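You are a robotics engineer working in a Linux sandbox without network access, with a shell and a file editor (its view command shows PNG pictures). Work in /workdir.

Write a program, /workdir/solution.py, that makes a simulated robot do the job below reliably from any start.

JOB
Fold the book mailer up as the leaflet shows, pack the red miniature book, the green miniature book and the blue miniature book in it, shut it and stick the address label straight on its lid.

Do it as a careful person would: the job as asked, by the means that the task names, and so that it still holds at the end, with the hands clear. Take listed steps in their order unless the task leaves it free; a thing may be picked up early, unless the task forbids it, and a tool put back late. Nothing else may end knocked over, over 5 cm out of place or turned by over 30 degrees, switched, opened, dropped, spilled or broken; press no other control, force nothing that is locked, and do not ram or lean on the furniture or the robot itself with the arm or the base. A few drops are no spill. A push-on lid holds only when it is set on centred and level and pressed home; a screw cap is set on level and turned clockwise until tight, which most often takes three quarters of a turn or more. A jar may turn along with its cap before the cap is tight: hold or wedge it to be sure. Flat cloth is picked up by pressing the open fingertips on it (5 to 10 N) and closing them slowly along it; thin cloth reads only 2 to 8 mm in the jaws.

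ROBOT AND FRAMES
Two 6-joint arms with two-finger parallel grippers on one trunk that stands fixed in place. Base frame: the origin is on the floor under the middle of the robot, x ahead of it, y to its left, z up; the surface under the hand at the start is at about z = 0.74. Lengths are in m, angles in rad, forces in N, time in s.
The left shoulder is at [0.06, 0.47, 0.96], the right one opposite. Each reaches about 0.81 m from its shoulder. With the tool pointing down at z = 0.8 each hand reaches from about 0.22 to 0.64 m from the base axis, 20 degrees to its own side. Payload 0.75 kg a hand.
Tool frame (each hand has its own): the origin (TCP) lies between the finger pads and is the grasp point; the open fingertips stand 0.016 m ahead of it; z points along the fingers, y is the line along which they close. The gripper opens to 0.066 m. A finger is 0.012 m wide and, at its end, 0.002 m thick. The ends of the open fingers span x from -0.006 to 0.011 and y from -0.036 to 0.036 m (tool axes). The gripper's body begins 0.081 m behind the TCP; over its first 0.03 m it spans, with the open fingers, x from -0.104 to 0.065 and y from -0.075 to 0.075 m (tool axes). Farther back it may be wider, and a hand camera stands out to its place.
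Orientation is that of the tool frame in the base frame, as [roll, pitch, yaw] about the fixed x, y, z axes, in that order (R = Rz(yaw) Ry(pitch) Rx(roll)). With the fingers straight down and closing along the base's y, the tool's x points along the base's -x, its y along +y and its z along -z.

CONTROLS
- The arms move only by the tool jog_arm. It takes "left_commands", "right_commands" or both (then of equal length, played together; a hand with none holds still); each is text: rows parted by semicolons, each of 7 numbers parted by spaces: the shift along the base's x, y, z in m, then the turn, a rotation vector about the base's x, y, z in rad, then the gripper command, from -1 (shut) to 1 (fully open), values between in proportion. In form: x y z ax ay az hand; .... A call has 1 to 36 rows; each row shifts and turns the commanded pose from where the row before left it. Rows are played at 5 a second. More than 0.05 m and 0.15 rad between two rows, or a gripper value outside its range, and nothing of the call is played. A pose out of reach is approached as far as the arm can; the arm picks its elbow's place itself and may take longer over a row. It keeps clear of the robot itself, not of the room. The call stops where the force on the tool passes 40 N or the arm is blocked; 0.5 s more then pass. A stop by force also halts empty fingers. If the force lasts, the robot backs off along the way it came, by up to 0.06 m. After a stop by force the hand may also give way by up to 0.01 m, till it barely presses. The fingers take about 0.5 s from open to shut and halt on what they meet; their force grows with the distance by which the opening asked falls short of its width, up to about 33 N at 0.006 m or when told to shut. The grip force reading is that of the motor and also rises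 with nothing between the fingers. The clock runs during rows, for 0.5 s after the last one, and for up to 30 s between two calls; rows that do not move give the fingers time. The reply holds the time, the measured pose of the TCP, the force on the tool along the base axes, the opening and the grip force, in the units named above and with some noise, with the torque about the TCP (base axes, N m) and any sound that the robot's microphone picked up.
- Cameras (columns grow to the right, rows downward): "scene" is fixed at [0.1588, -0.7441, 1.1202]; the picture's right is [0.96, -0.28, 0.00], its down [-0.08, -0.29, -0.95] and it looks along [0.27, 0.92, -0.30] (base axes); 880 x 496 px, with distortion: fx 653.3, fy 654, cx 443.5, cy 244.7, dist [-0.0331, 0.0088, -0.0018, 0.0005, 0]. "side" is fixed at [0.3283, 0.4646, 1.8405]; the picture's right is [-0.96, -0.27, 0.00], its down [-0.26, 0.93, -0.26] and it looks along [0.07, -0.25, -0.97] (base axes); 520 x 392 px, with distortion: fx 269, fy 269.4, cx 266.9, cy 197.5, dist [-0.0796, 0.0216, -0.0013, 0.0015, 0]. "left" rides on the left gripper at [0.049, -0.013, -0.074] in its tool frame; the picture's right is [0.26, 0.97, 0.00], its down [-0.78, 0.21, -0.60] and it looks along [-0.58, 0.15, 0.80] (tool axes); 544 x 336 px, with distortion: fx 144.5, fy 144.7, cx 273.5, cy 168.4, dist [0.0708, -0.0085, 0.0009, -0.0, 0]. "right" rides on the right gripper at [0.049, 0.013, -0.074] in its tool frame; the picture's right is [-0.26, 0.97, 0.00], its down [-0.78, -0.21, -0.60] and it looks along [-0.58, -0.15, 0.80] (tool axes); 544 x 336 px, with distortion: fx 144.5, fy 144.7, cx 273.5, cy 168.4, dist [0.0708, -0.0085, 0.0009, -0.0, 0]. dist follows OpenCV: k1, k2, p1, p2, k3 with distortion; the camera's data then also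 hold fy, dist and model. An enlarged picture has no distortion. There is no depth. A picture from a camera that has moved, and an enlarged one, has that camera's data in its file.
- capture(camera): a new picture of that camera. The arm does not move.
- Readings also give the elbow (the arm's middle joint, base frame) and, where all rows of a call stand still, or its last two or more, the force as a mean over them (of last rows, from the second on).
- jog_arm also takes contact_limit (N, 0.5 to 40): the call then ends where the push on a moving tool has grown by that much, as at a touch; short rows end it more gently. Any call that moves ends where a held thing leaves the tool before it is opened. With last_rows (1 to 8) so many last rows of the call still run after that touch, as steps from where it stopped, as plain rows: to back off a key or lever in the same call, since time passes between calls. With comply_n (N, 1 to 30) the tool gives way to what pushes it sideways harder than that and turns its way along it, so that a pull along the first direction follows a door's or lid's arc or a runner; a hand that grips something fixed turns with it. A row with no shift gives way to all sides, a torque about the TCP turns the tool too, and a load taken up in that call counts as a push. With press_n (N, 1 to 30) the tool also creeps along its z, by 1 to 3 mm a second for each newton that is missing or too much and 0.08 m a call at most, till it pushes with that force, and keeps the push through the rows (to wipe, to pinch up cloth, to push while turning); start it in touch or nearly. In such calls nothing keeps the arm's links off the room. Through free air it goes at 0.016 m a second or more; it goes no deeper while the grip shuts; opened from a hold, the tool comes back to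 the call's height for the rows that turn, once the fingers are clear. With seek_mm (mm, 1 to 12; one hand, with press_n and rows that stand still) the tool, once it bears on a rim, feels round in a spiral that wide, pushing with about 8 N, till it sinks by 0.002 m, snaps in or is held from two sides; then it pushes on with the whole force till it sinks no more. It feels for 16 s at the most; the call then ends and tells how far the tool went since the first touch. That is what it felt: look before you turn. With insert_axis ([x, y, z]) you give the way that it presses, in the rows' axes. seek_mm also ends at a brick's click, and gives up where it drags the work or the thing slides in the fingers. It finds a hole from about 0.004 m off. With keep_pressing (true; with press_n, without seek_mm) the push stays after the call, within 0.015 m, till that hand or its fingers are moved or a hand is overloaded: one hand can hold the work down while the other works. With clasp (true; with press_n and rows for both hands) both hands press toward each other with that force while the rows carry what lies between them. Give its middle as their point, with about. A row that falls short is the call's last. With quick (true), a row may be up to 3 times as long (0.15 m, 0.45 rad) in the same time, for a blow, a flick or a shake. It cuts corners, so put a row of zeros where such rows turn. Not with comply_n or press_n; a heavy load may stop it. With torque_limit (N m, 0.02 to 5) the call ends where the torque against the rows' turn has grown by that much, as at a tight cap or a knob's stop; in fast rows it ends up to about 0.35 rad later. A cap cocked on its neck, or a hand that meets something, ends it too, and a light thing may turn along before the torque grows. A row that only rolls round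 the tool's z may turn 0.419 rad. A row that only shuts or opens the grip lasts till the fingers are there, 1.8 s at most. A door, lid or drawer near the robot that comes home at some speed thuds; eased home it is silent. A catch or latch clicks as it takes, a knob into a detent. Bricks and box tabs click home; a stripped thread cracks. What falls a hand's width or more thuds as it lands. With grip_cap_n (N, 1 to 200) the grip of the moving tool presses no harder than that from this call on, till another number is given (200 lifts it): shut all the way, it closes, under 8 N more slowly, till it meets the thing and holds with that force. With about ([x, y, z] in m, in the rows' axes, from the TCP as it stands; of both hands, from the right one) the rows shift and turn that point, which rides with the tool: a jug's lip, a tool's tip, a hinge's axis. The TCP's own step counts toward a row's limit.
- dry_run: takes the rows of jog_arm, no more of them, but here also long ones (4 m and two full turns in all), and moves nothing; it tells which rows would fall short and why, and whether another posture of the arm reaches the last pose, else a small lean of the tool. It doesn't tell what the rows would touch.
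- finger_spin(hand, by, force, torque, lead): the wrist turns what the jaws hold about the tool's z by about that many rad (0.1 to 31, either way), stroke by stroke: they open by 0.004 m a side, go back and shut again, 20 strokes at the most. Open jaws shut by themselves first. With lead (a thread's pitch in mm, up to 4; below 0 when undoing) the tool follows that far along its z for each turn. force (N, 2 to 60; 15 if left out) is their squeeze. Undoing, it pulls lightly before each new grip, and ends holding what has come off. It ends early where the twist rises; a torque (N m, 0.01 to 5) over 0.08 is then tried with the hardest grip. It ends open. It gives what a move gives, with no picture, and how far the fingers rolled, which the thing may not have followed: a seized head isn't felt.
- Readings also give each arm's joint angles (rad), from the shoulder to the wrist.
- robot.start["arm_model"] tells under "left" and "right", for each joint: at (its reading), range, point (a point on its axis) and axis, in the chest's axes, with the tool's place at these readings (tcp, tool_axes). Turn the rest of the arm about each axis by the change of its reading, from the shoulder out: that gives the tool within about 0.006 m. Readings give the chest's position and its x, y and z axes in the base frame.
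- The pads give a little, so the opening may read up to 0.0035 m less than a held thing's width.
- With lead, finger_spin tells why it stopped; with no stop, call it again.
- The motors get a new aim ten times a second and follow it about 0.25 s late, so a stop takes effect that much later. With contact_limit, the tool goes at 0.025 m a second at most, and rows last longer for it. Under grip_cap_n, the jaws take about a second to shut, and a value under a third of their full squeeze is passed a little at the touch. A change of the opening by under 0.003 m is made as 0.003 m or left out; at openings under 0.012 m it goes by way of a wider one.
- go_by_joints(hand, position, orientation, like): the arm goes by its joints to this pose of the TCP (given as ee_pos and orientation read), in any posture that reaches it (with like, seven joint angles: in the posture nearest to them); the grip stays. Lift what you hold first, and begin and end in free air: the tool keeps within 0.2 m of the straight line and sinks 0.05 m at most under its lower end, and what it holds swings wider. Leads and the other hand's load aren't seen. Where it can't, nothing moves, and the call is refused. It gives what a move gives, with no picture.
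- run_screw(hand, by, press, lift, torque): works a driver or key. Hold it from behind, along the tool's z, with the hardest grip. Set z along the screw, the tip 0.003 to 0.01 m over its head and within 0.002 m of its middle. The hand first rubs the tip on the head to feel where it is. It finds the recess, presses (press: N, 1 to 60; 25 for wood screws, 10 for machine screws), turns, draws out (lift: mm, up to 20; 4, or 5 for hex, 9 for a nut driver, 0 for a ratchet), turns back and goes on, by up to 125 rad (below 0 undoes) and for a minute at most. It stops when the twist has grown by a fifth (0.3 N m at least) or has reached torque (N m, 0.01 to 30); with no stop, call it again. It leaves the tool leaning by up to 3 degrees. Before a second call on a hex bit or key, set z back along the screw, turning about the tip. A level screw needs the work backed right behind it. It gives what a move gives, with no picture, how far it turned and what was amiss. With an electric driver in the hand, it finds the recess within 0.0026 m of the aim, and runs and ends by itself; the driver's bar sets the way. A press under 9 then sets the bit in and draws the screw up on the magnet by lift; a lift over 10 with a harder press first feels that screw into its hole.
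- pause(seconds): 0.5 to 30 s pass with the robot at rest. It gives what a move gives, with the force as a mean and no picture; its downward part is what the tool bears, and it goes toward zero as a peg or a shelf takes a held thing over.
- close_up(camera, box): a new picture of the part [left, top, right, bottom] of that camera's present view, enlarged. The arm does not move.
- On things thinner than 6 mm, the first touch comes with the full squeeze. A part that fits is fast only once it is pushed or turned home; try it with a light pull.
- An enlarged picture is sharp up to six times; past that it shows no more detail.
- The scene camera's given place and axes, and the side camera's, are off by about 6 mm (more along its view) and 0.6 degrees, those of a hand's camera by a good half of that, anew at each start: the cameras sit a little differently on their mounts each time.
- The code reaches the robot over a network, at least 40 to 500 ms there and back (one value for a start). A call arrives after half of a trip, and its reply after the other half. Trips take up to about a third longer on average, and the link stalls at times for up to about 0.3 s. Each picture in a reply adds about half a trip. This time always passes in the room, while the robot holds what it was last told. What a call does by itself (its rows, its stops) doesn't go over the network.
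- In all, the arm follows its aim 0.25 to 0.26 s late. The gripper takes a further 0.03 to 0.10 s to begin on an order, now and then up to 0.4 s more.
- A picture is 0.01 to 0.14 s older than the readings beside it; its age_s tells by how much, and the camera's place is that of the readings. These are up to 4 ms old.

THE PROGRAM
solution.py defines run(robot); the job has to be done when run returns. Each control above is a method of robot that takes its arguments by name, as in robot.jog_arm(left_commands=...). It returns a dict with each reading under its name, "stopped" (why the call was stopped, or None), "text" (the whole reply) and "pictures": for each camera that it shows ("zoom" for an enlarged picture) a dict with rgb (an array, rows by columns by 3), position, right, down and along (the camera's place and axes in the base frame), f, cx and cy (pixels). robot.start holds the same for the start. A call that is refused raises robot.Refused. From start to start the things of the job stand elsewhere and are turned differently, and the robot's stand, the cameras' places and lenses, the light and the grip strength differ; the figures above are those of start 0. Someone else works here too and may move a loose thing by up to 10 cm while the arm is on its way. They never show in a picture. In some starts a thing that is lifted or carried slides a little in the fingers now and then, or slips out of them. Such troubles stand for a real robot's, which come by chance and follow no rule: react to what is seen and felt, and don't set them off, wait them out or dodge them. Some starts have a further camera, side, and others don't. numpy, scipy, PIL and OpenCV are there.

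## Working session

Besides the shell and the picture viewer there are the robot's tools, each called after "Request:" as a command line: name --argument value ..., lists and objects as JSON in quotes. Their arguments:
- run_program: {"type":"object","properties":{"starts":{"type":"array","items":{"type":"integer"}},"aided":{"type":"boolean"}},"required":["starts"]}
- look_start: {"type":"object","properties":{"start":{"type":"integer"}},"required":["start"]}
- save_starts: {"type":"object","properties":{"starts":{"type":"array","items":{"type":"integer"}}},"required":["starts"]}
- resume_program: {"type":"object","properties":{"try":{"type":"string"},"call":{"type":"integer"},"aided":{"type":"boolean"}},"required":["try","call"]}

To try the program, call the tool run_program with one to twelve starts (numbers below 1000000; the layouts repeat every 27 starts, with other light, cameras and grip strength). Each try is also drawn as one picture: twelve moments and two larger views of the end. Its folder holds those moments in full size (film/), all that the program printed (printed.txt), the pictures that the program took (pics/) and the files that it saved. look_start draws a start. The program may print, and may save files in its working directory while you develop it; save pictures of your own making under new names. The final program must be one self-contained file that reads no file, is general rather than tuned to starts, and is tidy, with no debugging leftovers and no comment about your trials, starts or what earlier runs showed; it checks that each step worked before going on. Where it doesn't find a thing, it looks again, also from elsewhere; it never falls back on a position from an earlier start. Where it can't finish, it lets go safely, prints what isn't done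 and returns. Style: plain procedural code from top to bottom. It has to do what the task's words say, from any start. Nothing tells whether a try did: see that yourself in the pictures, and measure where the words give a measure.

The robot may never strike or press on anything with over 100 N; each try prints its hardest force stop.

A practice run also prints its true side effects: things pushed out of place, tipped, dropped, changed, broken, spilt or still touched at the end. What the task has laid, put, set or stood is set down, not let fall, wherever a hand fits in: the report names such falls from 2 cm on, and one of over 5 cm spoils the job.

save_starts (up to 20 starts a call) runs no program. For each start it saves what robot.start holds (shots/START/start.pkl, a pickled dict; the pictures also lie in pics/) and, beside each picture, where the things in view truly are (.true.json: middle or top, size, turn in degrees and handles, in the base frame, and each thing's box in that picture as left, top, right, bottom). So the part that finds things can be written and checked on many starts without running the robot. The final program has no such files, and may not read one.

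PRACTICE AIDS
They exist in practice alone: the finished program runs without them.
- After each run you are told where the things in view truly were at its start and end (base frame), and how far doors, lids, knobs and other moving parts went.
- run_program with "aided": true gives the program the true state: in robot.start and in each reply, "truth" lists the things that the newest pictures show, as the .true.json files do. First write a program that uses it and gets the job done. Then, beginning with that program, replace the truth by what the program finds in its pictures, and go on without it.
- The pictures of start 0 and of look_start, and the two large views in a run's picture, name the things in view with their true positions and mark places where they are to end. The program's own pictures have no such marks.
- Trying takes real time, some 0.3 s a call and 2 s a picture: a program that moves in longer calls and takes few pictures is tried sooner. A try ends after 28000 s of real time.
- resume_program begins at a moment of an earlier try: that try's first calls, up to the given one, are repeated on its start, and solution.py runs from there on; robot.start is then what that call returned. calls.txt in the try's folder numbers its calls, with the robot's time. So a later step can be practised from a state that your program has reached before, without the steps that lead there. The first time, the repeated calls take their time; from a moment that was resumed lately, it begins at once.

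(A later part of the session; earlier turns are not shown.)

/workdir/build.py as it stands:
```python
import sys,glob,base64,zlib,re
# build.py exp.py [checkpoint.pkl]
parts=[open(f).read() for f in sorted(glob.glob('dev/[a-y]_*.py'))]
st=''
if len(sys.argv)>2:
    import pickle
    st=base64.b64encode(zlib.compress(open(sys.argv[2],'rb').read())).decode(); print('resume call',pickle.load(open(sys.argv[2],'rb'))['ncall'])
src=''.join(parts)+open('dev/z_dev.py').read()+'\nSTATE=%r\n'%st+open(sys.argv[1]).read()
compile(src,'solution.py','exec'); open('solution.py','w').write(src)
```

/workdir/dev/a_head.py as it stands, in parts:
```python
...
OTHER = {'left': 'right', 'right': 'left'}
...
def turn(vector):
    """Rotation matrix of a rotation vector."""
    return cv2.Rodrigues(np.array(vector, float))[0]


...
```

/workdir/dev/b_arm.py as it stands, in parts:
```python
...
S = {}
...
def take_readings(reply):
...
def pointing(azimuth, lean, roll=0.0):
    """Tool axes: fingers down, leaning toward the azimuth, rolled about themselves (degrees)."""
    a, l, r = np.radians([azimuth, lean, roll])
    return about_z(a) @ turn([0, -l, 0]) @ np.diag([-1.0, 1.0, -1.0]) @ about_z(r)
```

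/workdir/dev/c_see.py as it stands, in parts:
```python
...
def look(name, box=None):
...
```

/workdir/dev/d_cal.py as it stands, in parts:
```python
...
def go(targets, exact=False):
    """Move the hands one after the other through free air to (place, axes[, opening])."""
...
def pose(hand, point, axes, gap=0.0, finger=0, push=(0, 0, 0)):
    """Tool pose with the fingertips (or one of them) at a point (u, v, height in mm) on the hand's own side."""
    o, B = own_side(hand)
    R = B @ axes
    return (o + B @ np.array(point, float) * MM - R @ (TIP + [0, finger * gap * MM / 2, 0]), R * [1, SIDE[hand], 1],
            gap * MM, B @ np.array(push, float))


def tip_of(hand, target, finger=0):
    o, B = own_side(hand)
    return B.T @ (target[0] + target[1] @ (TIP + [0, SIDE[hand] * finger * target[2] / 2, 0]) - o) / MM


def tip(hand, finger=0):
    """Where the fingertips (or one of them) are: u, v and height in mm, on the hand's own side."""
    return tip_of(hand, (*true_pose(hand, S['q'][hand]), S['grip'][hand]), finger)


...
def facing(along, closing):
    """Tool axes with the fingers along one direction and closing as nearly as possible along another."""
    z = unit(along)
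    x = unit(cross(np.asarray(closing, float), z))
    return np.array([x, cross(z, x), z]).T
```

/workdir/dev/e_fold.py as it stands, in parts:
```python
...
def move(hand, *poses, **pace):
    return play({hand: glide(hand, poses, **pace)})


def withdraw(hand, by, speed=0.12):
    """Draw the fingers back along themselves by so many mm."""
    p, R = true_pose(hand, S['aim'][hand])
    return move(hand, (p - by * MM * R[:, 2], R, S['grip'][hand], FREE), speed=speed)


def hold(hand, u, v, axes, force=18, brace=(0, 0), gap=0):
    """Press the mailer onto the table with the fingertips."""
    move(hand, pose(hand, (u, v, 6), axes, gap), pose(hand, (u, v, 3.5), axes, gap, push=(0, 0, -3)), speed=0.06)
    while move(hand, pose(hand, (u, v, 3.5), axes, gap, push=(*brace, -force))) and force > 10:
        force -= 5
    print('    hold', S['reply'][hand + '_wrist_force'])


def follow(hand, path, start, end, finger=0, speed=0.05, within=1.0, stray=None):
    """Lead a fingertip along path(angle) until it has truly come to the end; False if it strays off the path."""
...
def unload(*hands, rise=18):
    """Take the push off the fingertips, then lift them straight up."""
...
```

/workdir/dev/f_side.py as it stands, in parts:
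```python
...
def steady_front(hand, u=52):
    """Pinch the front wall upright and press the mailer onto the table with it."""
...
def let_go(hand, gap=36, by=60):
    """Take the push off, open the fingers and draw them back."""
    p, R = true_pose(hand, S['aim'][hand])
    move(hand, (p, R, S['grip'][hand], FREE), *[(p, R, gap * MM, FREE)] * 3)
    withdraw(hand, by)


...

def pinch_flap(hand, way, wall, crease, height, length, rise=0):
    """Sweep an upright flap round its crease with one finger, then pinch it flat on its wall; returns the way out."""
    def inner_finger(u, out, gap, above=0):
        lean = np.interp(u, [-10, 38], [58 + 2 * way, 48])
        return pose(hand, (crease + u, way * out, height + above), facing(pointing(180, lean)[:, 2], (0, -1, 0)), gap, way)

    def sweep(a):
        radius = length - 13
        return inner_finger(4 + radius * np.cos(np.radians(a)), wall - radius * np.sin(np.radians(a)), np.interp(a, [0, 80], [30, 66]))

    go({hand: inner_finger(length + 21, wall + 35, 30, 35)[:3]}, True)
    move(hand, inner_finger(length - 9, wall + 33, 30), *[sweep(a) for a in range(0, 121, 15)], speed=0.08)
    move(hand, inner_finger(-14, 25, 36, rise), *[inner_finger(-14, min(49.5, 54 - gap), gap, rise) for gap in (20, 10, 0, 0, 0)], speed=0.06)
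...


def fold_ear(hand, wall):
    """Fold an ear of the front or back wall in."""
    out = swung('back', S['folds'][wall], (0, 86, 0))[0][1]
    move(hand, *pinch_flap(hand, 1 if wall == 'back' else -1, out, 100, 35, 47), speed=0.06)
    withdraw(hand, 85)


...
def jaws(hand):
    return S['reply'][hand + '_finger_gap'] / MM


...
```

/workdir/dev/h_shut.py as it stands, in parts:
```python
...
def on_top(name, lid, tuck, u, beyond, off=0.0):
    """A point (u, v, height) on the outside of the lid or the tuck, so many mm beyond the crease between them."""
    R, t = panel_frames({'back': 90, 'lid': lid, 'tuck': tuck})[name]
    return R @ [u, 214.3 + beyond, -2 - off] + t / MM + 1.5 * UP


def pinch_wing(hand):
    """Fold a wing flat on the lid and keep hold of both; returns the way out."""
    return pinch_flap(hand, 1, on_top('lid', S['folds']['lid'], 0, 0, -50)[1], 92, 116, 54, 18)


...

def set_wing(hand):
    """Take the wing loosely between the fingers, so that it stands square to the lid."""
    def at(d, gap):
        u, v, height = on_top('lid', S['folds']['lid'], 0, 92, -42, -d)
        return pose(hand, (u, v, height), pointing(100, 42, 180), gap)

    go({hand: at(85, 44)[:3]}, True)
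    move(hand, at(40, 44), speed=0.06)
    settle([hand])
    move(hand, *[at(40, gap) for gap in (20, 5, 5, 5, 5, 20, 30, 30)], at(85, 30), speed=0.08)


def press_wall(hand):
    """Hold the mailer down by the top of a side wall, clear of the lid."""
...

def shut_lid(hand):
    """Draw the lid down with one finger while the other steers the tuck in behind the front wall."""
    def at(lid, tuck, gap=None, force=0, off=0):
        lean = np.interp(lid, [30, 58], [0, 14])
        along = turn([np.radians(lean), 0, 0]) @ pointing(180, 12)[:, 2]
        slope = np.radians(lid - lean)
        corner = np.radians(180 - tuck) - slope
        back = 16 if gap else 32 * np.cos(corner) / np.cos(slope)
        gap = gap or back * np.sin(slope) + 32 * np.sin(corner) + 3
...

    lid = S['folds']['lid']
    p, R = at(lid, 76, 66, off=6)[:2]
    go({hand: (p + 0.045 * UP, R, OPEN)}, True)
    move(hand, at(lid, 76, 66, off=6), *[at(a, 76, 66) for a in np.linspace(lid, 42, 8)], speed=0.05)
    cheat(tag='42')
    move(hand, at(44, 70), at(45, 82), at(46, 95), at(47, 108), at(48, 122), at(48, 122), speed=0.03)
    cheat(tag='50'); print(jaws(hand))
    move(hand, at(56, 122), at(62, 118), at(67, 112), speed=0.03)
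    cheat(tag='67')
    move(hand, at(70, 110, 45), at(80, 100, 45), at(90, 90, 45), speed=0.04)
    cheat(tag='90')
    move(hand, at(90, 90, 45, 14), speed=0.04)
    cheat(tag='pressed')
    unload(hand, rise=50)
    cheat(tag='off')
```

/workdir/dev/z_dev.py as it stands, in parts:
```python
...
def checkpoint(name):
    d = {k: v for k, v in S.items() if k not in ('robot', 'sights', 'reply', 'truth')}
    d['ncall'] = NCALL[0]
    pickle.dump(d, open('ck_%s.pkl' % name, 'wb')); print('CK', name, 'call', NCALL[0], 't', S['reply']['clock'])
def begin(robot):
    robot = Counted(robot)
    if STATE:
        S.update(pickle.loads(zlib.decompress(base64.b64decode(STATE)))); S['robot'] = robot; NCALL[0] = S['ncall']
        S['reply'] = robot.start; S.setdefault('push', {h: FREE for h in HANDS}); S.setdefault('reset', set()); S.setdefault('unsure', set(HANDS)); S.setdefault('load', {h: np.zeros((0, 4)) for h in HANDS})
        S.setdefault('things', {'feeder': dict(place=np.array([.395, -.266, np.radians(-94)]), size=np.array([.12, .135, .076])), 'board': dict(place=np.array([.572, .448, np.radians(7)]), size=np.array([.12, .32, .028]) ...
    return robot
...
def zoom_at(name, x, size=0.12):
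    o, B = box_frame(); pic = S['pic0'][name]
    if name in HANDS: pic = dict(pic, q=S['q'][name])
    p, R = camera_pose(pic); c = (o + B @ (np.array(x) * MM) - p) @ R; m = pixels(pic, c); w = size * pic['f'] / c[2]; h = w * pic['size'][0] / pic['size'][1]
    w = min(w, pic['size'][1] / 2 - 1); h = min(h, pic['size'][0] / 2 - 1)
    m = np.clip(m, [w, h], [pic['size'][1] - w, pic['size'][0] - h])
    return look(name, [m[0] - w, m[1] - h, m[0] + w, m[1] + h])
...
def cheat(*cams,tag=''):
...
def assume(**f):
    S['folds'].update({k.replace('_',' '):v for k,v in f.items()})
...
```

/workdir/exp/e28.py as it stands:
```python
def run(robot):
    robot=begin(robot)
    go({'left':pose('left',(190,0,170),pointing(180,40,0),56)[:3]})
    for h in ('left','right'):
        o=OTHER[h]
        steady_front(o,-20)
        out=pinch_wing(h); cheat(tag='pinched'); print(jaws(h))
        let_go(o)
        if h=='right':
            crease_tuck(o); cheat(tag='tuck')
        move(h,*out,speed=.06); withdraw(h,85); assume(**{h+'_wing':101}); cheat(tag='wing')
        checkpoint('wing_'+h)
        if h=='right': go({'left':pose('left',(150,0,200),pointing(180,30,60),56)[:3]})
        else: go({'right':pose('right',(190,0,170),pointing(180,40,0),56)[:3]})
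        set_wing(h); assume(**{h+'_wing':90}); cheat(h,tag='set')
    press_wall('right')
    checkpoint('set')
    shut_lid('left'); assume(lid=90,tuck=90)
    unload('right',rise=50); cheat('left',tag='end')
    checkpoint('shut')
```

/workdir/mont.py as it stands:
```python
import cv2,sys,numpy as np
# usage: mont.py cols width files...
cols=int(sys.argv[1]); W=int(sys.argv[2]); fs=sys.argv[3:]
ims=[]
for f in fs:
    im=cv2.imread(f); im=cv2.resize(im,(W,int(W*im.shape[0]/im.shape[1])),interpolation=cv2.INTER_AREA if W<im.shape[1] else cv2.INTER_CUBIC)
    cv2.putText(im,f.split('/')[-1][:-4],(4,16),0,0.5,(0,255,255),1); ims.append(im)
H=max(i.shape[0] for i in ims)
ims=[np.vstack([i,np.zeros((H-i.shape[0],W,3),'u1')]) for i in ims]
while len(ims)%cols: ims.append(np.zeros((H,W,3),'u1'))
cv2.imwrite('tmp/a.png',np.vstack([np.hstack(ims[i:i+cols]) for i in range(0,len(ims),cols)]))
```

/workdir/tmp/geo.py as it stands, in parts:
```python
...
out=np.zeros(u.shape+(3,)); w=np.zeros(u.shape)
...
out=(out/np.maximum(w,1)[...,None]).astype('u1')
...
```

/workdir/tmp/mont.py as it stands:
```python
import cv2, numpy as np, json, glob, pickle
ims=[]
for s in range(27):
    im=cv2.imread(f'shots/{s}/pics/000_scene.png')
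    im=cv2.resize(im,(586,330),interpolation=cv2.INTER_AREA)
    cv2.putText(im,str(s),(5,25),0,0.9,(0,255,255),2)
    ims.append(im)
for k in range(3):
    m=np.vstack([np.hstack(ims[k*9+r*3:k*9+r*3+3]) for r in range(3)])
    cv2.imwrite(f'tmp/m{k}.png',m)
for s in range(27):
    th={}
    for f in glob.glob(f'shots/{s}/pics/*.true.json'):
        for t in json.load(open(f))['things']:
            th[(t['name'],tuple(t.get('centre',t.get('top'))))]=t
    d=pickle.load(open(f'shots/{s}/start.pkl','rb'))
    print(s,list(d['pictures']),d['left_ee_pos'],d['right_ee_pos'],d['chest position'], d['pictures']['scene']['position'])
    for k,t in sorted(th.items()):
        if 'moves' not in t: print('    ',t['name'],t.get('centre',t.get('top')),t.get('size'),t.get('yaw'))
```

Request:
resume_program --try "runs/067_start15" --call 321 --aided true

```text
start 15: the program ran to its end; ended at 852 s after 99 calls; force stops 0; side effects: none; picture: runs/069_start15/film.png
truly, at the start (base frame, m): book mailer middle [0.338, 0.037, 0.741], turned -91.0 degrees; miniature book middle [0.586, 0.341, 0.76], turned 4.0 degrees; book mailer inside top [0.342, 0.036, 0.743], turned -91.0 degrees; miniature book middle [0.572, 0.448, 0.76], turned 7.0 degrees; miniature book middle [0.559, 0.555, 0.76], turned 10.0 degrees; address label middle [0.358, -0.263, 0.815], turned -94.0 degrees; book mailer back wall middle [0.422, 0.036, 0.741], turned to -0.0 degrees (shut 90.0, open 0.0); book mailer right outer wall middle [0.337, -0.098, 0.741], turned to -0.0 degrees (shut 90.0, open 0.0); book mailer front wall middle [0.256, 0.037, 0.741], turned to 0.0 degrees (shut 90.0, open 0.0); book mailer right back ear middle [0.419, -0.087, 0.741], turned to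 0.0 degrees (shut 90.0, open 0.0); book mailer right front ear middle [0.256, -0.085, 0.741], turned to -0.0 degrees (shut 90.0, open 0.0); book mailer right wall top middle [0.337, -0.133, 0.741], turned to -0.0 degrees (shut 90.0, open 0.0); book mailer lid middle [0.503, 0.035, 0.741], turned to -0.0 degrees (shut 90.0, open 0.0); book mailer right inner wall middle [0.336, -0.167, 0.741], turned to -0.0 degrees (shut 90.0, open 0.0); book mailer right lid wing middle [0.502, -0.08, 0.741], turned to 0.0 degrees (shut 90.0, open 0.0); book mailer left outer wall middle [0.34, 0.172, 0.741], turned to -0.0 degrees (shut 90.0, open 0.0)
truly, at the end (base frame, m): book mailer middle [0.332, 0.085, 0.741], turned -76.0 degrees; miniature book middle [0.351, 0.029, 0.751], turned 107.0 degrees; book mailer inside top [0.335, 0.086, 0.743], turned -76.0 degrees; miniature book middle [0.323, 0.144, 0.751], turned 95.0 degrees; miniature book middle [0.329, 0.08, 0.751], turned 108.0 degrees; address label middle [0.358, -0.263, 0.815], turned -94.0 degrees; book mailer tuck flap middle [0.302, 0.078, 0.902], turned to -22.9 degrees (shut 90.0, open 0.0); book mailer lid middle [0.346, 0.089, 0.84], turned to 43.5 degrees (shut 90.0, open 0.0); book mailer right lid wing middle [0.353, -0.004, 0.824], turned to 89.4 degrees (shut 90.0, open 0.0); book mailer right wall top middle [0.356, -0.012, 0.804], turned to 93.9 degrees (shut 90.0, open 0.0); book mailer left lid wing middle [0.308, 0.175, 0.824], turned to 88.8 degrees (shut 90.0, open 0.0); book mailer front wall middle [0.282, 0.073, 0.773], turned to 90.5 degrees (shut 90.0, open 0.0); book mailer right outer wall middle [0.357, -0.015, 0.773], turned to 89.6 degrees (shut 90.0, open 0.0); book mailer right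 inner wall middle [0.355, -0.008, 0.773], turned to 85.4 degrees (shut 90.0, open 0.0); book mailer left wall top middle [0.307, 0.182, 0.805], turned to 90.0 degrees (shut 90.0, open 0.0); book mailer back wall middle [0.381, 0.098, 0.773], turned to 91.1 degrees (shut 90.0, open 0.0)
truly, parts that move: book mailer back wall turns from 90 (shut) to 0 (open) degrees: -0 at the start, -0 to 91.2 on the way, 91.1 at the end; book mailer right outer wall turns from 90 (shut) to 0 (open) degrees: -0 at the start, -0 to 90.4 on the way, 89.6 at the end; book mailer front wall turns from 90 (shut) to 0 (open) degrees: 0 at the start, 0 to 91.2 on the way, 90.5 at the end; book mailer right back ear turns from 90 (shut) to 0 (open) degrees: 0 at the start, 0 to 89.7 on the way, 89.7 at the end; book mailer right front ear turns from 90 (shut) to 0 (open) degrees: -0 at the start, -0 to -0 on the way, -0 at the end; book mailer right wall top turns from 90 (shut) to 0 (open) degrees: -0 at the start, -0 to 94.6 on the way, 93.9 at the end; book mailer lid turns from 90 (shut) to 0 (open) degrees: -0 at the start, -1.9 to 78.2 on the way, 43.5 at the end; book mailer right inner wall turns from 90 (shut) to 0 (open) degrees: -0 at the start, -0 to 85.4 on the way, 85.4 at the end
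   misfit 6.014902129623634
  pinched B=90 F=91 LBE=90 LFE=90 LI=89 LO=90 LT=90 LW=172 RBE=90 RFE=90 RI=85 RO=90 RT=94 RW=-14 | [373.   77.8 -90.1]
4.6
  wing B=90 F=91 LBE=90 LFE=90 LI=89 LO=90 LT=90 LW=101 RBE=90 RFE=90 RI=85 RO=90 RT=94 RW=-14 | [376.2  80.4 -87.4]
CK wing_left call 342 t 686.0
  set B=90 F=91 LBE=90 LFE=90 LI=89 LO=90 LT=90 LW=88 RBE=90 RFE=90 RI=85 RO=89 RT=94 RW=-14 | [376.4  80.7 -87.5] [ 1.7  1.9 -4.4]
  pinched B=90 F=91 LBE=90 LFE=90 LI=89 LO=89 LT=90 LW=88 RBE=90 RFE=90 RI=85 RO=90 RT=94 RW=172 | [376.5  80.6 -87.4]
4.3
  over B=91 F=91 LBE=90 LFE=90 LI=89 LO=90 LT=90 LW=88 L=14 RBE=90 RFE=90 RI=85 RO=90 RT=94 RW=172 T=22 | [378.8  82.4 -83.2]
  tuck B=91 F=91 LBE=90 LFE=90 LI=89 LO=90 LT=90 LW=88 RBE=90 RFE=90 RI=85 RO=90 RT=94 RW=172 T=9 | [374.2  84.1 -87.5]
  wing B=90 F=91 LBE=90 LFE=90 LI=89 LO=90 LT=90 LW=88 RBE=90 RFE=90 RI=85 RO=90 RT=94 RW=104 T=9 | [375.7  84.9 -87. ]
CK wing_right call 379 t 776.4
  set B=90 F=91 LBE=90 LFE=90 LI=89 LO=89 LT=90 LW=88 RBE=90 RFE=90 RI=85 RO=90 RT=94 RW=89 T=9 | [376.1  85.7 -86.5] [ 1.1 -0.8  2.8]
   press [101.1  -4.3  63.3] [ -3.7  -5.2 -12.5]
CK set call 399 t 817.6
  42 B=91 F=90 LBE=90 LFE=90 LI=89 LO=89 LT=90 LW=88 L=34 RBE=90 RFE=90 RI=85 RO=90 RT=94 RW=89 T=9 | [376.1  85.7 -86.5]
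  50 B=91 F=90 LBE=90 LFE=90 LI=89 LO=89 LT=90 LW=88 L=36 RBE=90 RFE=90 RI=85 RO=90 RT=94 RW=89 | [372.8  85.9 -84.6]
38.9
  67 B=91 F=90 LBE=90 LFE=90 LI=89 LO=89 LT=90 LW=88 L=55 RBE=90 RFE=90 RI=85 RO=90 RT=94 RW=89 T=-12 | [372.8  85.9 -84.6]
   (left tool) 410
  90 B=91 F=90 LBE=90 LFE=90 LI=89 LO=90 LT=90 LW=89 L=71 RBE=90 RFE=90 RI=85 RO=90 RT=94 RW=89 T=-40 | [354.4  84.2 -80.5]
  pressed B=91 F=90 LBE=90 LFE=90 LI=89 LO=90 LT=90 LW=89 L=78 RBE=90 RFE=90 RI=85 RO=90 RT=94 RW=89 T=-49 | [336.4  85.4 -77.1]
   (left tool) 415
  off B=91 F=90 LBE=90 LFE=90 LI=89 LO=90 LT=90 LW=89 L=44 RBE=90 RFE=90 RI=85 RO=90 RT=94 RW=89 T=-23 | [331.6  85.4 -75.9]
  end B=91 F=90 LBE=90 LFE=90 LI=89 LO=90 LT=90 LW=89 L=44 RBE=90 RFE=90 RI=85 RO=90 RT=94 RW=89 T=-23 | [331.6  85.4 -75.9] [ 3.6  1.6 -8.1]
CK shut call 420 t 850.9
```

```bash
cd /workdir && Z=($(ls runs/069_start15/pics/*zoom.png)); echo ${#Z[@]}; python3 mont.py 3 600 ${Z[4]} ${Z[5]} ${Z[6]} runs/069_start15/film/0[7-9]*; sed -n 362,378p runs/069_start15/calls.txt | tr '\n' ';'
```

```text
15
362 734.2 s jog_arm;363 735.5 s jog_arm;364 739.7 s jog_arm;365 746.7 s jog_arm;366 747.1 s close_up;367 749.3 s jog_arm;368 750.8 s jog_arm;369 752.0 s jog_arm;370 760.5 s jog_arm;371 762.0 s jog_arm;372 767.2 s jog_arm;373 768.9 s jog_arm;374 769.3 s close_up;375 772.2 s jog_arm;376 772.5 s close_up;377 774.8 s jog_arm;378 776.4 s jog_arm;
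```

View /workdir/tmp/a.png

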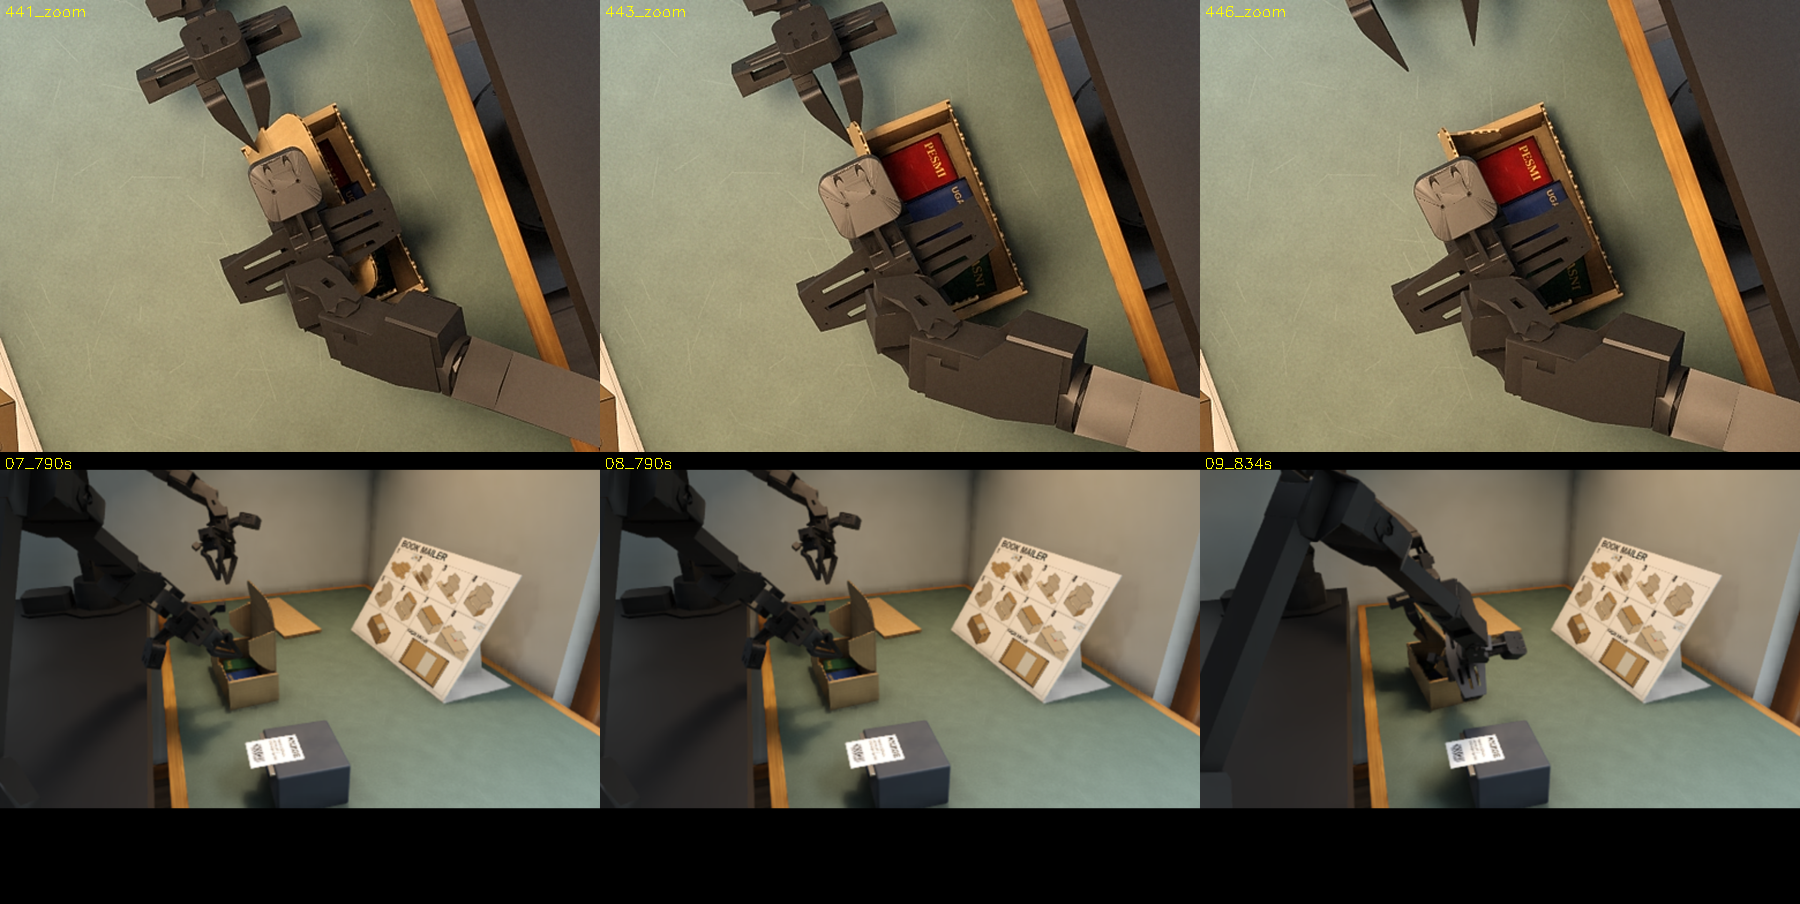

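```bash
cd /workdir && cat > exp/e29.py <<'E'
def run(robot):
    robot=begin(robot); take_readings(robot.start); S['grip']={'left':0,'right':0}
    cheat(); print(tip('left'),tip('right'),jaws('left'),jaws('right'),S['reply']['left_wrist_force'],S['reply']['right_wrist_force'])
    zoom_at('scene',(0,20,130),0.2); look('right'); look('left')
E
python3 build.py exp/e29.py runs/069_start15/ck_wing_left.pkl
```

```text
resume call 342
```

Request:
resume_program --try "runs/069_start15" --call 373 --aided true

```text
start 15: the program ran to its end; ended at 771 s after 4 calls; force stops 0; side effects: parcel lid is still touched; parcel right dust is still touched; parcel flap is still touched; picture: runs/070_start15/film.png
truly, at the start (base frame, m): book mailer middle [0.338, 0.037, 0.741], turned -91.0 degrees; miniature book middle [0.586, 0.341, 0.76], turned 4.0 degrees; book mailer inside top [0.342, 0.036, 0.743], turned -91.0 degrees; miniature book middle [0.572, 0.448, 0.76], turned 7.0 degrees; miniature book middle [0.559, 0.555, 0.76], turned 10.0 degrees; address label middle [0.358, -0.263, 0.815], turned -94.0 degrees; book mailer back wall middle [0.422, 0.036, 0.741], turned to -0.0 degrees (shut 90.0, open 0.0); book mailer right outer wall middle [0.337, -0.098, 0.741], turned to -0.0 degrees (shut 90.0, open 0.0); book mailer front wall middle [0.256, 0.037, 0.741], turned to 0.0 degrees (shut 90.0, open 0.0); book mailer right back ear middle [0.419, -0.087, 0.741], turned to 0.0 degrees (shut 90.0, open 0.0); book mailer right front ear middle [0.256, -0.085, 0.741], turned to -0.0 degrees (shut 90.0, open 0.0); book mailer right wall top middle [0.337, -0.133, 0.741], turned to -0.0 degrees (shut 90.0, open 0.0); book mailer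 lid middle [0.503, 0.035, 0.741], turned to -0.0 degrees (shut 90.0, open 0.0); book mailer right inner wall middle [0.336, -0.167, 0.741], turned to -0.0 degrees (shut 90.0, open 0.0); book mailer right lid wing middle [0.502, -0.08, 0.741], turned to 0.0 degrees (shut 90.0, open 0.0); book mailer left outer wall middle [0.34, 0.172, 0.741], turned to -0.0 degrees (shut 90.0, open 0.0)
truly, at the end (base frame, m): book mailer middle [0.379, 0.082, 0.741], turned -83.0 degrees; miniature book middle [0.391, 0.025, 0.751], turned 99.0 degrees; book mailer inside top [0.383, 0.083, 0.743], turned -83.0 degrees; miniature book middle [0.378, 0.141, 0.751], turned 87.0 degrees; miniature book middle [0.376, 0.078, 0.751], turned 99.0 degrees; address label middle [0.358, -0.263, 0.815], turned -94.0 degrees; book mailer right lid wing middle [0.42, 0.018, 0.852], turned to 172.0 degrees (shut 90.0, open 0.0); book mailer tuck flap middle [0.385, 0.083, 0.923], turned to 21.7 degrees (shut 90.0, open 0.0); book mailer lid middle [0.415, 0.087, 0.853], turned to 14.4 degrees (shut 90.0, open 0.0); book mailer right wall top middle [0.391, -0.017, 0.804], turned to 94.5 degrees (shut 90.0, open 0.0); book mailer right inner wall middle [0.39, -0.013, 0.773], turned to 84.9 degrees (shut 90.0, open 0.0); book mailer right outer wall middle [0.391, -0.02, 0.773], turned to 89.6 degrees (shut 90.0, open 0.0); book mailer left lid wing middle [0.382, 0.176, 0.846], turned to 88.4 degrees (shut 90.0, open 0.0); book mailer back wall middle [0.429, 0.088, 0.773], turned to 91.2 degrees (shut 90.0, open 0.0); book mailer front wall middle [0.328, 0.076, 0.773], turned to 90.6 degrees (shut 90.0, open 0.0); book mailer left wall top middle [0.367, 0.182, 0.805], turned to 90.0 degrees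 (shut 90.0, open 0.0)
truly, parts that move: book mailer back wall turns from 90 (shut) to 0 (open) degrees: -0 at the start, -0 to 91.2 on the way, 91.2 at the end; book mailer right outer wall turns from 90 (shut) to 0 (open) degrees: -0 at the start, -0 to 89.6 on the way, 89.6 at the end; book mailer front wall turns from 90 (shut) to 0 (open) degrees: 0 at the start, 0 to 91.2 on the way, 90.6 at the end; book mailer right back ear turns from 90 (shut) to 0 (open) degrees: 0 at the start, 0 to 89.7 on the way, 89.7 at the end; book mailer right front ear turns from 90 (shut) to 0 (open) degrees: -0 at the start, -0 to -0 on the way, -0 at the end; book mailer right wall top turns from 90 (shut) to 0 (open) degrees: -0 at the start, -0 to 94.6 on the way, 94.5 at the end; book mailer lid turns from 90 (shut) to 0 (open) degrees: -0 at the start, -1.9 to 14.4 on the way, 14.4 at the end; book mailer right inner wall turns from 90 (shut) to 0 (open) degrees: -0 at the start, -0 to 84.9 on the way, 84.9 at the end
   B=91 F=91 LBE=90 LFE=90 LI=89 LO=90 LT=90 LW=88 L=14 RBE=90 RFE=90 RI=85 RO=90 RT=94 RW=172 T=22 | [378.8  82.3 -83.2]
[-34.6  28.2 159.1] [ 80.5  32.3 118.2] 0.0 6.199999999999999 [-1.4, 5.3, 12.7] [-3.3, -2.8, 7.7]
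```

```bash
cd /workdir
python3 - <<'E'
src=open('dev/f_side.py').read()
src=src.replace("height, length, rise=0):","height, length):").replace("""    def inner_finger(u, out, gap, above=0):""","""    def inner_finger(u, out, gap, above=0):""")
src=src.replace("inner_finger(-14, 25, 36, rise), *[inner_finger(-14, min(49.5, 54 - gap), gap, rise)","inner_finger(-14, 25, 36), *[inner_finger(-14, min(49.5, 54 - gap), gap)")
src=src.replace("""    return [inner_finger(-12, 52.5 - gap, gap, rise * (gap < 30)) for gap in (20, 40, length + 9, length + 9)]""","""    move(hand, *[inner_finger(-12, 52.5 - gap, gap) for gap in (20, 40, length + 9, length + 9)], speed=0.06)
    withdraw(hand, 85)""").replace("on its wall; returns the way out.","on its wall.")
src=src.replace("""    move(hand, *pinch_flap(hand, 1 if wall == 'back' else -1, out, 100, 35, 47), speed=0.06)
    withdraw(hand, 85)""","""    pinch_flap(hand, 1 if wall == 'back' else -1, out, 100, 35, 47)""")
open('dev/f_side.py','w').write(src)
src=open('dev/h_shut.py').read()
old=src[src.index('def pinch_wing('):src.index('def set_wing(')]
new='''def fold_wing(hand):
    """Fold a wing of the lid right over, so that it stays in."""
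    pinch_flap(hand, 1, on_top('lid', S['folds']['lid'], 0, 0, -50)[1], 92, 114, 54)


def crease_tuck(hand):
    """Take the tuck between the fingers from above and turn it over toward the robot."""
    def at(lid, tuck, gap=0, d=27):
        r = turn([np.radians(lid + tuck), 0, 0])
        along = r @ pointing(180, np.interp(lid + tuck, [0, 40], [16, 5]))[:, 2]
        return pose(hand, on_top('tuck', lid, tuck, 25, d, -2), facing(along, r @ (0, -1, 0)), gap)

    lid, tuck = S['folds']['lid'], S['folds']['tuck']
    go({hand: at(lid, tuck, 36, 80)[:3]}, True)
    move(hand, at(lid, tuck, 36), *[at(lid, tuck, gap) for gap in (15, 0, 0, 0)], speed=0.08)
    print(jaws(hand))
    move(hand, *[at(lid + f * (-12 - lid), tuck + f * (106 - tuck)) for f in np.linspace(0.1, 1, 10)], speed=0.08)
    cheat(tag='over'); print(jaws(hand), tip(hand), tip_of(hand, at(-12, 106)))
    assume(tuck=53)
    move(hand, *[at(-8, 90), at(-4, 70), at(0, 53, 8), at(0, 53, 30), at(0, 53, 30), at(0, 53, 30, 80)], speed=0.08)


'''
src=src.replace(old,new)
old=src[src.index('def shut_lid('):]
new='''def shut_lid(hand):
    """Pinch lid and tuck together at their crease, lead the tuck in behind the front wall and press the lid home."""
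    def at(lid, gap, back, force=0, off=0):
        along = turn([np.radians(np.interp(lid, [25, 58], [0, 14])), 0, 0]) @ pointing(180, 12)[:, 2]
        return pose(hand, on_top('lid', lid, 0, 10, -back, off), facing(along, (0, -1, 0)), gap, -1, (0, 0, -force))

    def pinched(lid, tuck=126):
        slope = np.radians(lid - np.interp(lid, [25, 58], [0, 14]))
        corner = np.radians(180 - tuck) - slope
        back = 32 * np.cos(corner) / np.cos(slope)
        return at(lid, back * np.sin(slope) + 32 * np.sin(corner) + 3, back)

    lid = S['folds']['lid']
    go({hand: at(lid, 44, -48, off=4)[:3]}, True)
    move(hand, at(lid, 44, 3, off=3), at(lid + 2, 44, 20), speed=0.04)
    cheat(tag='down'); print(tip(hand, -1))
    move(hand, at(lid + 6, 36, 22), pinched(lid + 10), pinched(lid + 10), speed=0.03)
    cheat(tag='pinched'); print(jaws(hand), tip(hand, -1))
    follow(hand, pinched, lid + 10, 45, -1, within=2)
    cheat(tag='45'); print(jaws(hand), tip(hand, -1))
    follow(hand, pinched, 45, 70, -1, within=2)
    cheat(tag='70'); print(jaws(hand), tip(hand, -1))
    move(hand, at(74, 60, 40), at(76, 66, 36), at(83, 66, 30), at(90, 66, 30, 3), speed=0.04)
    cheat(tag='90')
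    move(hand, at(90, 66, 30, 14), speed=0.04)
    cheat(tag='pressed')
    unload(hand, rise=50)
    cheat(tag='off')
'''
src=src.replace(old,new)
open('dev/h_shut.py','w').write(src)
open('exp/e28.py','w').write('''def run(robot):
    robot=begin(robot)
    for h in ('right',):
        o=OTHER[h]
        go({o:pose(o,(190,-20,170),pointing(180,40,0),56)[:3]})
        set_wing(o); assume(**{o+'_wing':90})
        steady_front(o,-20)
        fold_wing(h); assume(**{h+'_wing':101})
        let_go(o); cheat(tag='wing')
        go({'left':pose('left',(150,-20,200),pointing(180,30,60),56)[:3]})
        set_wing(h); assume(**{h+'_wing':90}); cheat(h,tag='set')
    press_wall('right')
    checkpoint('set')
    crease_tuck('left'); cheat(tag='tuck')
    checkpoint('tuck')
    shut_lid('left'); assume(lid=90,tuck=90)
    unload('right',rise=50); cheat('left',tag='end')
    checkpoint('shut')
''')
E
python3 build.py exp/e28.py runs/069_start15/ck_wing_left.pkl && python3 mock.py -v | cut -c1-170 | awk 'NR>18 || /card|hands|wrist|stand|table|tight/'
```

```text
resume call 342
2 set_wing:1192 4 hands 13 r cam-rail l[57, 12, 125, -68, 31, -68]
3 set_wing:1194 11 hands 13 r cam-rail l[65, 9, 130, -67, 35, -63]
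   tight route left -0.47075365444413514 [ 18.8 -35.4]
4 steady_front:922 55 hands -8 l finger-f-16 l[50, 23, 106, 29, 31, 126]
5 steady_front:923 4 hands -8 r cam-body l[50, 30, 107, 36, 24, 118]
6 steady_front:924 5 hands -9 r finger-f16 l[50, 30, 107, 36, 24, 118]
7 steady_front:925 2 hands -7 r finger-f16 l[50, 30, 107, 36, 24, 118]
8 pinch_flap:963 32 card right -6 tuck; hands -5 r finger-f15 r[28, 36, 80, 55, 55, -97]
17 set_wing:1192 4  r[66, 33, 89, -52, 44, -94]
18 set_wing:1194 11  r[71, 30, 95, -54, 46, -87]
19 press_wall:1202 35  r[42, 33, 96, 60, 38, -7]
20 press_wall:1203 3  r[42, 36, 96, 64, 36, -12]
21 press_wall:1205 4  r[42, 36, 96, 65, 36, -13]
   press [100.5  -5.   66. ] [ 0.9  3.4 -6.9]
22 crease_tuck:1176 15  l[40, 22, 72, 13, 73, -45]
23 crease_tuck:1177 8  l[40, 24, 79, 14, 63, -47]
4.0
24 crease_tuck:1179 20 stand left 23 wrist l[68, 40, 112, -111, 80, 68]
4.0 [ 25.   45.3 160.2] [ 25.   45.3 160.2]
25 crease_tuck:1182 15  l[70, 12, 110, -63, 52, 23]
26 shut_lid:1222 14  l[44, 25, 73, 10, 71, -41]
27 shut_lid:1223 10  l[44, 28, 82, 11, 59, -42]
[ 10.   49.9 144.3]
28 shut_lid:1225 3  l[45, 28, 83, 11, 58, -42]
29.33799246552416 [ 10.   39.5 139.7]
29 follow:762 6 card left -3 tuck l[51, 23, 97, 2, 42, -32]
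35.21171928435367 [ 10.    9.3 109.7]
30 follow:762 5 card left -12 tuck l[54, 25, 103, -6, 32, -22]
49.2962667432217 [10.  12.2 81. ]
31 shut_lid:1231 8  l[58, 24, 108, -10, 28, -14]
32 shut_lid:1233 2  l[58, 24, 108, -10, 28, -14]
33 unload:795 7  l[58, 19, 106, -8, 36, -17]
34 unload:795 7  r[42, 30, 95, 57, 39, -3]
time 108.6
```

```bash
cd /workdir && python3 - <<'E'
src=open('dev/h_shut.py').read()
old=src[src.index("    def at(lid, gap, back, force=0, off=0):"):src.index("    lid = S['folds']['lid']\n    go({hand: at(lid, 44, -48")]
new='''    def at(lid, gap, back, lean=0.0, force=0, off=0):
        along = turn([np.radians(lean), 0, 0]) @ pointing(180, 14 - 0.4 * lean)[:, 2]
        return pose(hand, on_top('lid', lid, 0, 20, -back, off), facing(along, (0, -1, 0)), gap, -1, (0, 0, -force))

    def pinched(lid, tuck=126):
        lean = np.interp(lid, [27, 66], [0, 30])
        slope = np.radians(lid - lean)
        corner = np.radians(180 - tuck) - slope
        back = 32 * np.cos(corner) / np.cos(slope)
        return at(lid, back * np.sin(slope) + 32 * np.sin(corner) + 3, back, lean)

'''
src=src.replace(old,new).replace("follow(hand, pinched, 45, 70,","follow(hand, pinched, 45, 67,").replace("tag='70'","tag='67'")
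src=src.replace("at(74, 60, 40), at(76, 66, 36), at(83, 66, 30), at(90, 66, 30, 3)","at(68, 45, 36, 14), at(70, 66, 34, 8), at(80, 66, 32, 8), at(90, 66, 32, 8, 3)").replace("at(90, 66, 30, 14)","at(90, 66, 32, 8, 14)")
open('dev/h_shut.py','w').write(src)
src=open('dev/e_fold.py').read()
src=src.replace("def hold(hand,",'''def park(hand):
    """Wait out of the other hand's way."""
    go({hand: pose(hand, (200, -20, 170), pointing(180, 35, 0), 56)[:3]})


def hold(hand,''')
open('dev/e_fold.py','w').write(src)
s=open('exp/e28.py').read().replace("go({o:pose(o,(190,-20,170),pointing(180,40,0),56)[:3]})","park(h)").replace("go({'left':pose('left',(150,-20,200),pointing(180,30,60),56)[:3]})","park(o)")
open('exp/e28.py','w').write(s)
E
python3 build.py exp/e28.py runs/069_start15/ck_wing_left.pkl && python3 mock.py -v | cut -c1-170 | awk 'NR>32 || /card|hands|wrist|stand|table|tight/'
```

```text
resume call 342
24 crease_tuck:1184 20 stand left 23 wrist l[68, 40, 112, -111, 80, 68]
28 shut_lid:1231 3  l[43, 25, 87, 13, 56, -45]
29.33799246552416 [ 20.   39.5 139.7]
29 follow:767 6 card left 1 tuck l[54, 22, 100, -8, 41, -22]
33.251355875522265 [ 20.    6.8 112.1]
30 follow:767 4 card left 0 tuck l[63, 26, 105, -39, 40, 10]
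35.41596885475988 [20.  -4.2 90.4]
31 shut_lid:1237 10 card left 1 tuck l[55, 24, 106, 0, 34, -26]
32 shut_lid:1239 2 card left 1 tuck l[55, 24, 106, 0, 34, -26]
33 unload:800 7  l[55, 19, 104, 1, 42, -26]
34 unload:800 7  r[42, 30, 95, 57, 39, -3]
time 108.59999999999997
```

Request:
resume_program --try "runs/069_start15" --call 342 --aided true

```text
start 15: the program ran to its end; ended at 848 s after 77 calls; force stops 0; side effects: parcel flap is still touched; picture: runs/071_start15/film.png
truly, at the start (base frame, m): book mailer middle [0.338, 0.037, 0.741], turned -91.0 degrees; miniature book middle [0.586, 0.341, 0.76], turned 4.0 degrees; book mailer inside top [0.342, 0.036, 0.743], turned -91.0 degrees; miniature book middle [0.572, 0.448, 0.76], turned 7.0 degrees; miniature book middle [0.559, 0.555, 0.76], turned 10.0 degrees; address label middle [0.358, -0.263, 0.815], turned -94.0 degrees; book mailer back wall middle [0.422, 0.036, 0.741], turned to -0.0 degrees (shut 90.0, open 0.0); book mailer right outer wall middle [0.337, -0.098, 0.741], turned to -0.0 degrees (shut 90.0, open 0.0); book mailer front wall middle [0.256, 0.037, 0.741], turned to 0.0 degrees (shut 90.0, open 0.0); book mailer right back ear middle [0.419, -0.087, 0.741], turned to 0.0 degrees (shut 90.0, open 0.0); book mailer right front ear middle [0.256, -0.085, 0.741], turned to -0.0 degrees (shut 90.0, open 0.0); book mailer right wall top middle [0.337, -0.133, 0.741], turned to -0.0 degrees (shut 90.0, open 0.0); book mailer lid middle [0.503, 0.035, 0.741], turned to -0.0 degrees (shut 90.0, open 0.0); book mailer right inner wall middle [0.336, -0.167, 0.741], turned to -0.0 degrees (shut 90.0, open 0.0); book mailer right lid wing middle [0.502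, -0.08, 0.741], turned to 0.0 degrees (shut 90.0, open 0.0); book mailer left outer wall middle [0.34, 0.172, 0.741], turned to -0.0 degrees (shut 90.0, open 0.0)
truly, at the end (base frame, m): book mailer middle [0.377, 0.078, 0.741], turned -86.0 degrees; miniature book middle [0.388, 0.021, 0.751], turned 96.0 degrees; book mailer inside top [0.381, 0.078, 0.743], turned -86.0 degrees; miniature book middle [0.381, 0.135, 0.751], turned 85.0 degrees; miniature book middle [0.375, 0.074, 0.751], turned 96.0 degrees; address label middle [0.358, -0.263, 0.815], turned -94.0 degrees; book mailer tuck flap middle [0.325, 0.075, 0.855], turned to 63.9 degrees (shut 90.0, open 0.0); book mailer right lid wing middle [0.38, -0.015, 0.818], turned to 89.1 degrees (shut 90.0, open 0.0); book mailer lid middle [0.389, 0.079, 0.836], turned to 50.5 degrees (shut 90.0, open 0.0); book mailer right wall top middle [0.383, -0.022, 0.804], turned to 94.0 degrees (shut 90.0, open 0.0); book mailer left lid wing middle [0.369, 0.17, 0.818], turned to 88.9 degrees (shut 90.0, open 0.0); book mailer right outer wall middle [0.384, -0.025, 0.773], turned to 89.6 degrees (shut 90.0, open 0.0); book mailer front wall middle [0.326, 0.075, 0.773], turned to 90.6 degrees (shut 90.0, open 0.0); book mailer right inner wall middle [0.383, -0.018, 0.773], turned to 85.3 degrees (shut 90.0, open 0.0); book mailer left wall top middle [0.371, 0.178, 0.804], turned to 94.7 degrees (shut 90.0, open 0.0); book mailer left inner wall middle [0.371, 0.174, 0.773], turned to 84.6 degrees (shut 90.0, open 0.0)
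truly, parts that move: book mailer back wall turns from 90 (shut) to 0 (open) degrees: -0 at the start, -0 to 90.8 on the way, 90.8 at the end; book mailer right outer wall turns from 90 (shut) to 0 (open) degrees: -0 at the start, -0 to 90.4 on the way, 89.6 at the end; book mailer front wall turns from 90 (shut) to 0 (open) degrees: 0 at the start, 0 to 91.2 on the way, 90.6 at the end; book mailer right back ear turns from 90 (shut) to 0 (open) degrees: 0 at the start, 0 to 90.9 on the way, 90 at the end; book mailer right front ear turns from 90 (shut) to 0 (open) degrees: -0 at the start, -0 to 89.8 on the way, 89.8 at the end; book mailer right wall top turns from 90 (shut) to 0 (open) degrees: -0 at the start, -0 to 94.6 on the way, 94 at the end; book mailer lid turns from 90 (shut) to 0 (open) degrees: -0 at the start, -5.5 to 85.9 on the way, 50.5 at the end; book mailer right inner wall turns from 90 (shut) to 0 (open) degrees: -0 at the start, -0 to 85.3 on the way, 85.3 at the end
  wing B=90 F=90 LBE=90 LFE=90 LI=89 LO=90 LT=90 LW=82 RBE=90 RFE=90 RI=85 RO=90 RT=94 RW=94 | [378.9  75.1 -88.2]
  set B=90 F=90 LBE=90 LFE=90 LI=89 LO=90 LT=90 LW=82 RBE=90 RFE=90 RI=85 RO=90 RT=94 RW=89 | [379.4  77.1 -87.6] [-1.3  1.1 -1.6]
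   press [99.5 -4.5 64.2] [-1.7 -3.1 -9.2]
CK set call 390 t 796.6
2.0
  over B=87 F=90 LBE=90 LFE=90 LI=89 LO=90 LT=90 LW=82 L=-6 RBE=91 RFE=90 RI=85 RO=90 RT=94 RW=89 T=102 | [380.4  77.2 -88. ]
2.0 [ 24.9  43.7 161.6] [ 25.   45.3 160.2]
  tuck B=90 F=90 LBE=90 LFE=90 LI=89 LO=90 LT=90 LW=82 RBE=91 RFE=90 RI=85 RO=90 RT=94 RW=89 T=53 | [380.5  77.1 -88. ]
CK tuck call 397 t 814.4
  down B=90 F=90 LBE=90 LFE=90 LI=89 LO=90 LT=90 LW=82 L=6 RBE=91 RFE=90 RI=85 RO=90 RT=94 RW=89 T=111 | [380.5  77.2 -88. ]
[ 17.4  49.1 148. ]
  pinched B=91 F=90 LBE=90 LFE=90 LI=89 LO=90 LT=90 LW=82 L=6 RBE=91 RFE=90 RI=85 RO=90 RT=94 RW=89 T=122 | [380.4  77.2 -88. ]
30.4 [ 17.4  40.9 144.3]
  45 B=91 F=90 LBE=90 LFE=90 LI=89 LO=89 LT=95 LW=88 L=62 RBE=91 RFE=90 RI=85 RO=90 RT=94 RW=89 T=134 | [379.2  77.4 -87.2]
39.6 [19.8  4.  88.6]
  67 B=91 F=90 LBE=90 LFE=90 LI=89 LO=89 LT=95 LW=88 L=61 RBE=91 RFE=90 RI=85 RO=90 RT=94 RW=89 T=132 | [377.5  77.8 -86.5]
35.4 [21.4  0.5 92.2]
  90 B=91 F=91 LBE=90 LFE=90 LI=89 LO=90 LT=95 LW=89 L=85 RBE=91 RFE=90 RI=85 RO=90 RT=94 RW=89 T=62 | [377.3  78.  -86.4]
  pressed B=91 F=91 LBE=90 LFE=90 LI=89 LO=90 LT=95 LW=89 L=86 RBE=91 RFE=90 RI=85 RO=90 RT=94 RW=89 T=53 | [377.4  78.  -86.5]
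  off B=91 F=91 LBE=90 LFE=90 LI=89 LO=90 LT=95 LW=89 L=51 RBE=91 RFE=90 RI=85 RO=90 RT=94 RW=89 T=64 | [377.3  78.  -86.5]
  end B=91 F=91 LBE=90 LFE=90 LI=89 LO=90 LT=95 LW=89 L=50 RBE=90 RFE=90 RI=85 RO=90 RT=94 RW=89 T=64 | [377.3  78.  -86.5] [-1.4 -1.3  1. ]
CK shut call 419 t 846.3
```

```bash
cd /workdir
python3 - <<'E'
src=open('dev/h_shut.py').read()
src=src.replace("lean = np.interp(lid, [27, 66], [0, 30])","lean = np.interp(lid, [27, 70], [0, 26])")
src=src.replace("""        back = 32 * np.cos(corner) / np.cos(slope)
        return at(lid, back * np.sin(slope) + 32 * np.sin(corner) + 3, back, lean)""","""        d = np.interp(lid, [10, 50], [30, 22])
        back = d * np.cos(corner) / np.cos(slope)
        return at(lid, back * np.sin(slope) + d * np.sin(corner) + 3, back, lean)""").replace("tuck=126","tuck=122")
old=src[src.index("    follow(hand, pinched, lid + 10, 45"):src.index("    cheat(tag='90')")]
new='''    follow(hand, pinched, lid + 10, 45, -1, within=4)
    cheat(tag='45'); print(jaws(hand), tip(hand, -1))
    follow(hand, pinched, 45, 75, -1, within=2)
    cheat(tag='75'); print(jaws(hand), tip(hand, -1))
    move(hand, *[at(76, 44, 33, 26, 2)] * 4)
    cheat(tag='open'); print(jaws(hand), tip(hand, -1))
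    move(hand, at(77, 54, 32, 12, 2), at(78, 66, 30, 6, 2), at(90, 66, 28, 6, 3), speed=0.04)
'''
src=src.replace(old,new).replace("at(90, 66, 32, 8, 14)","at(90, 66, 28, 6, 14)")
open('dev/h_shut.py','w').write(src)
open('exp/e28.py','w').write('''def run(robot):
    robot=begin(robot)
    set_wing('left'); assume(left_wing=90); cheat(tag='set')
    checkpoint('tuck')
    shut_lid('left'); assume(lid=90,tuck=90)
    unload('right',rise=50); cheat('left',tag='end')
    checkpoint('shut')
''')
E
python3 build.py exp/e28.py runs/071_start15/ck_tuck.pkl && python3 mock.py -q | cut -c1-170
```

```text
resume call 397
7 follow:767 6 card left 3 tuck
9 shut_lid:1240 7 card left 2 tuck
10 shut_lid:1242 2 card left 2 tuck
time 32.60000000000001
```

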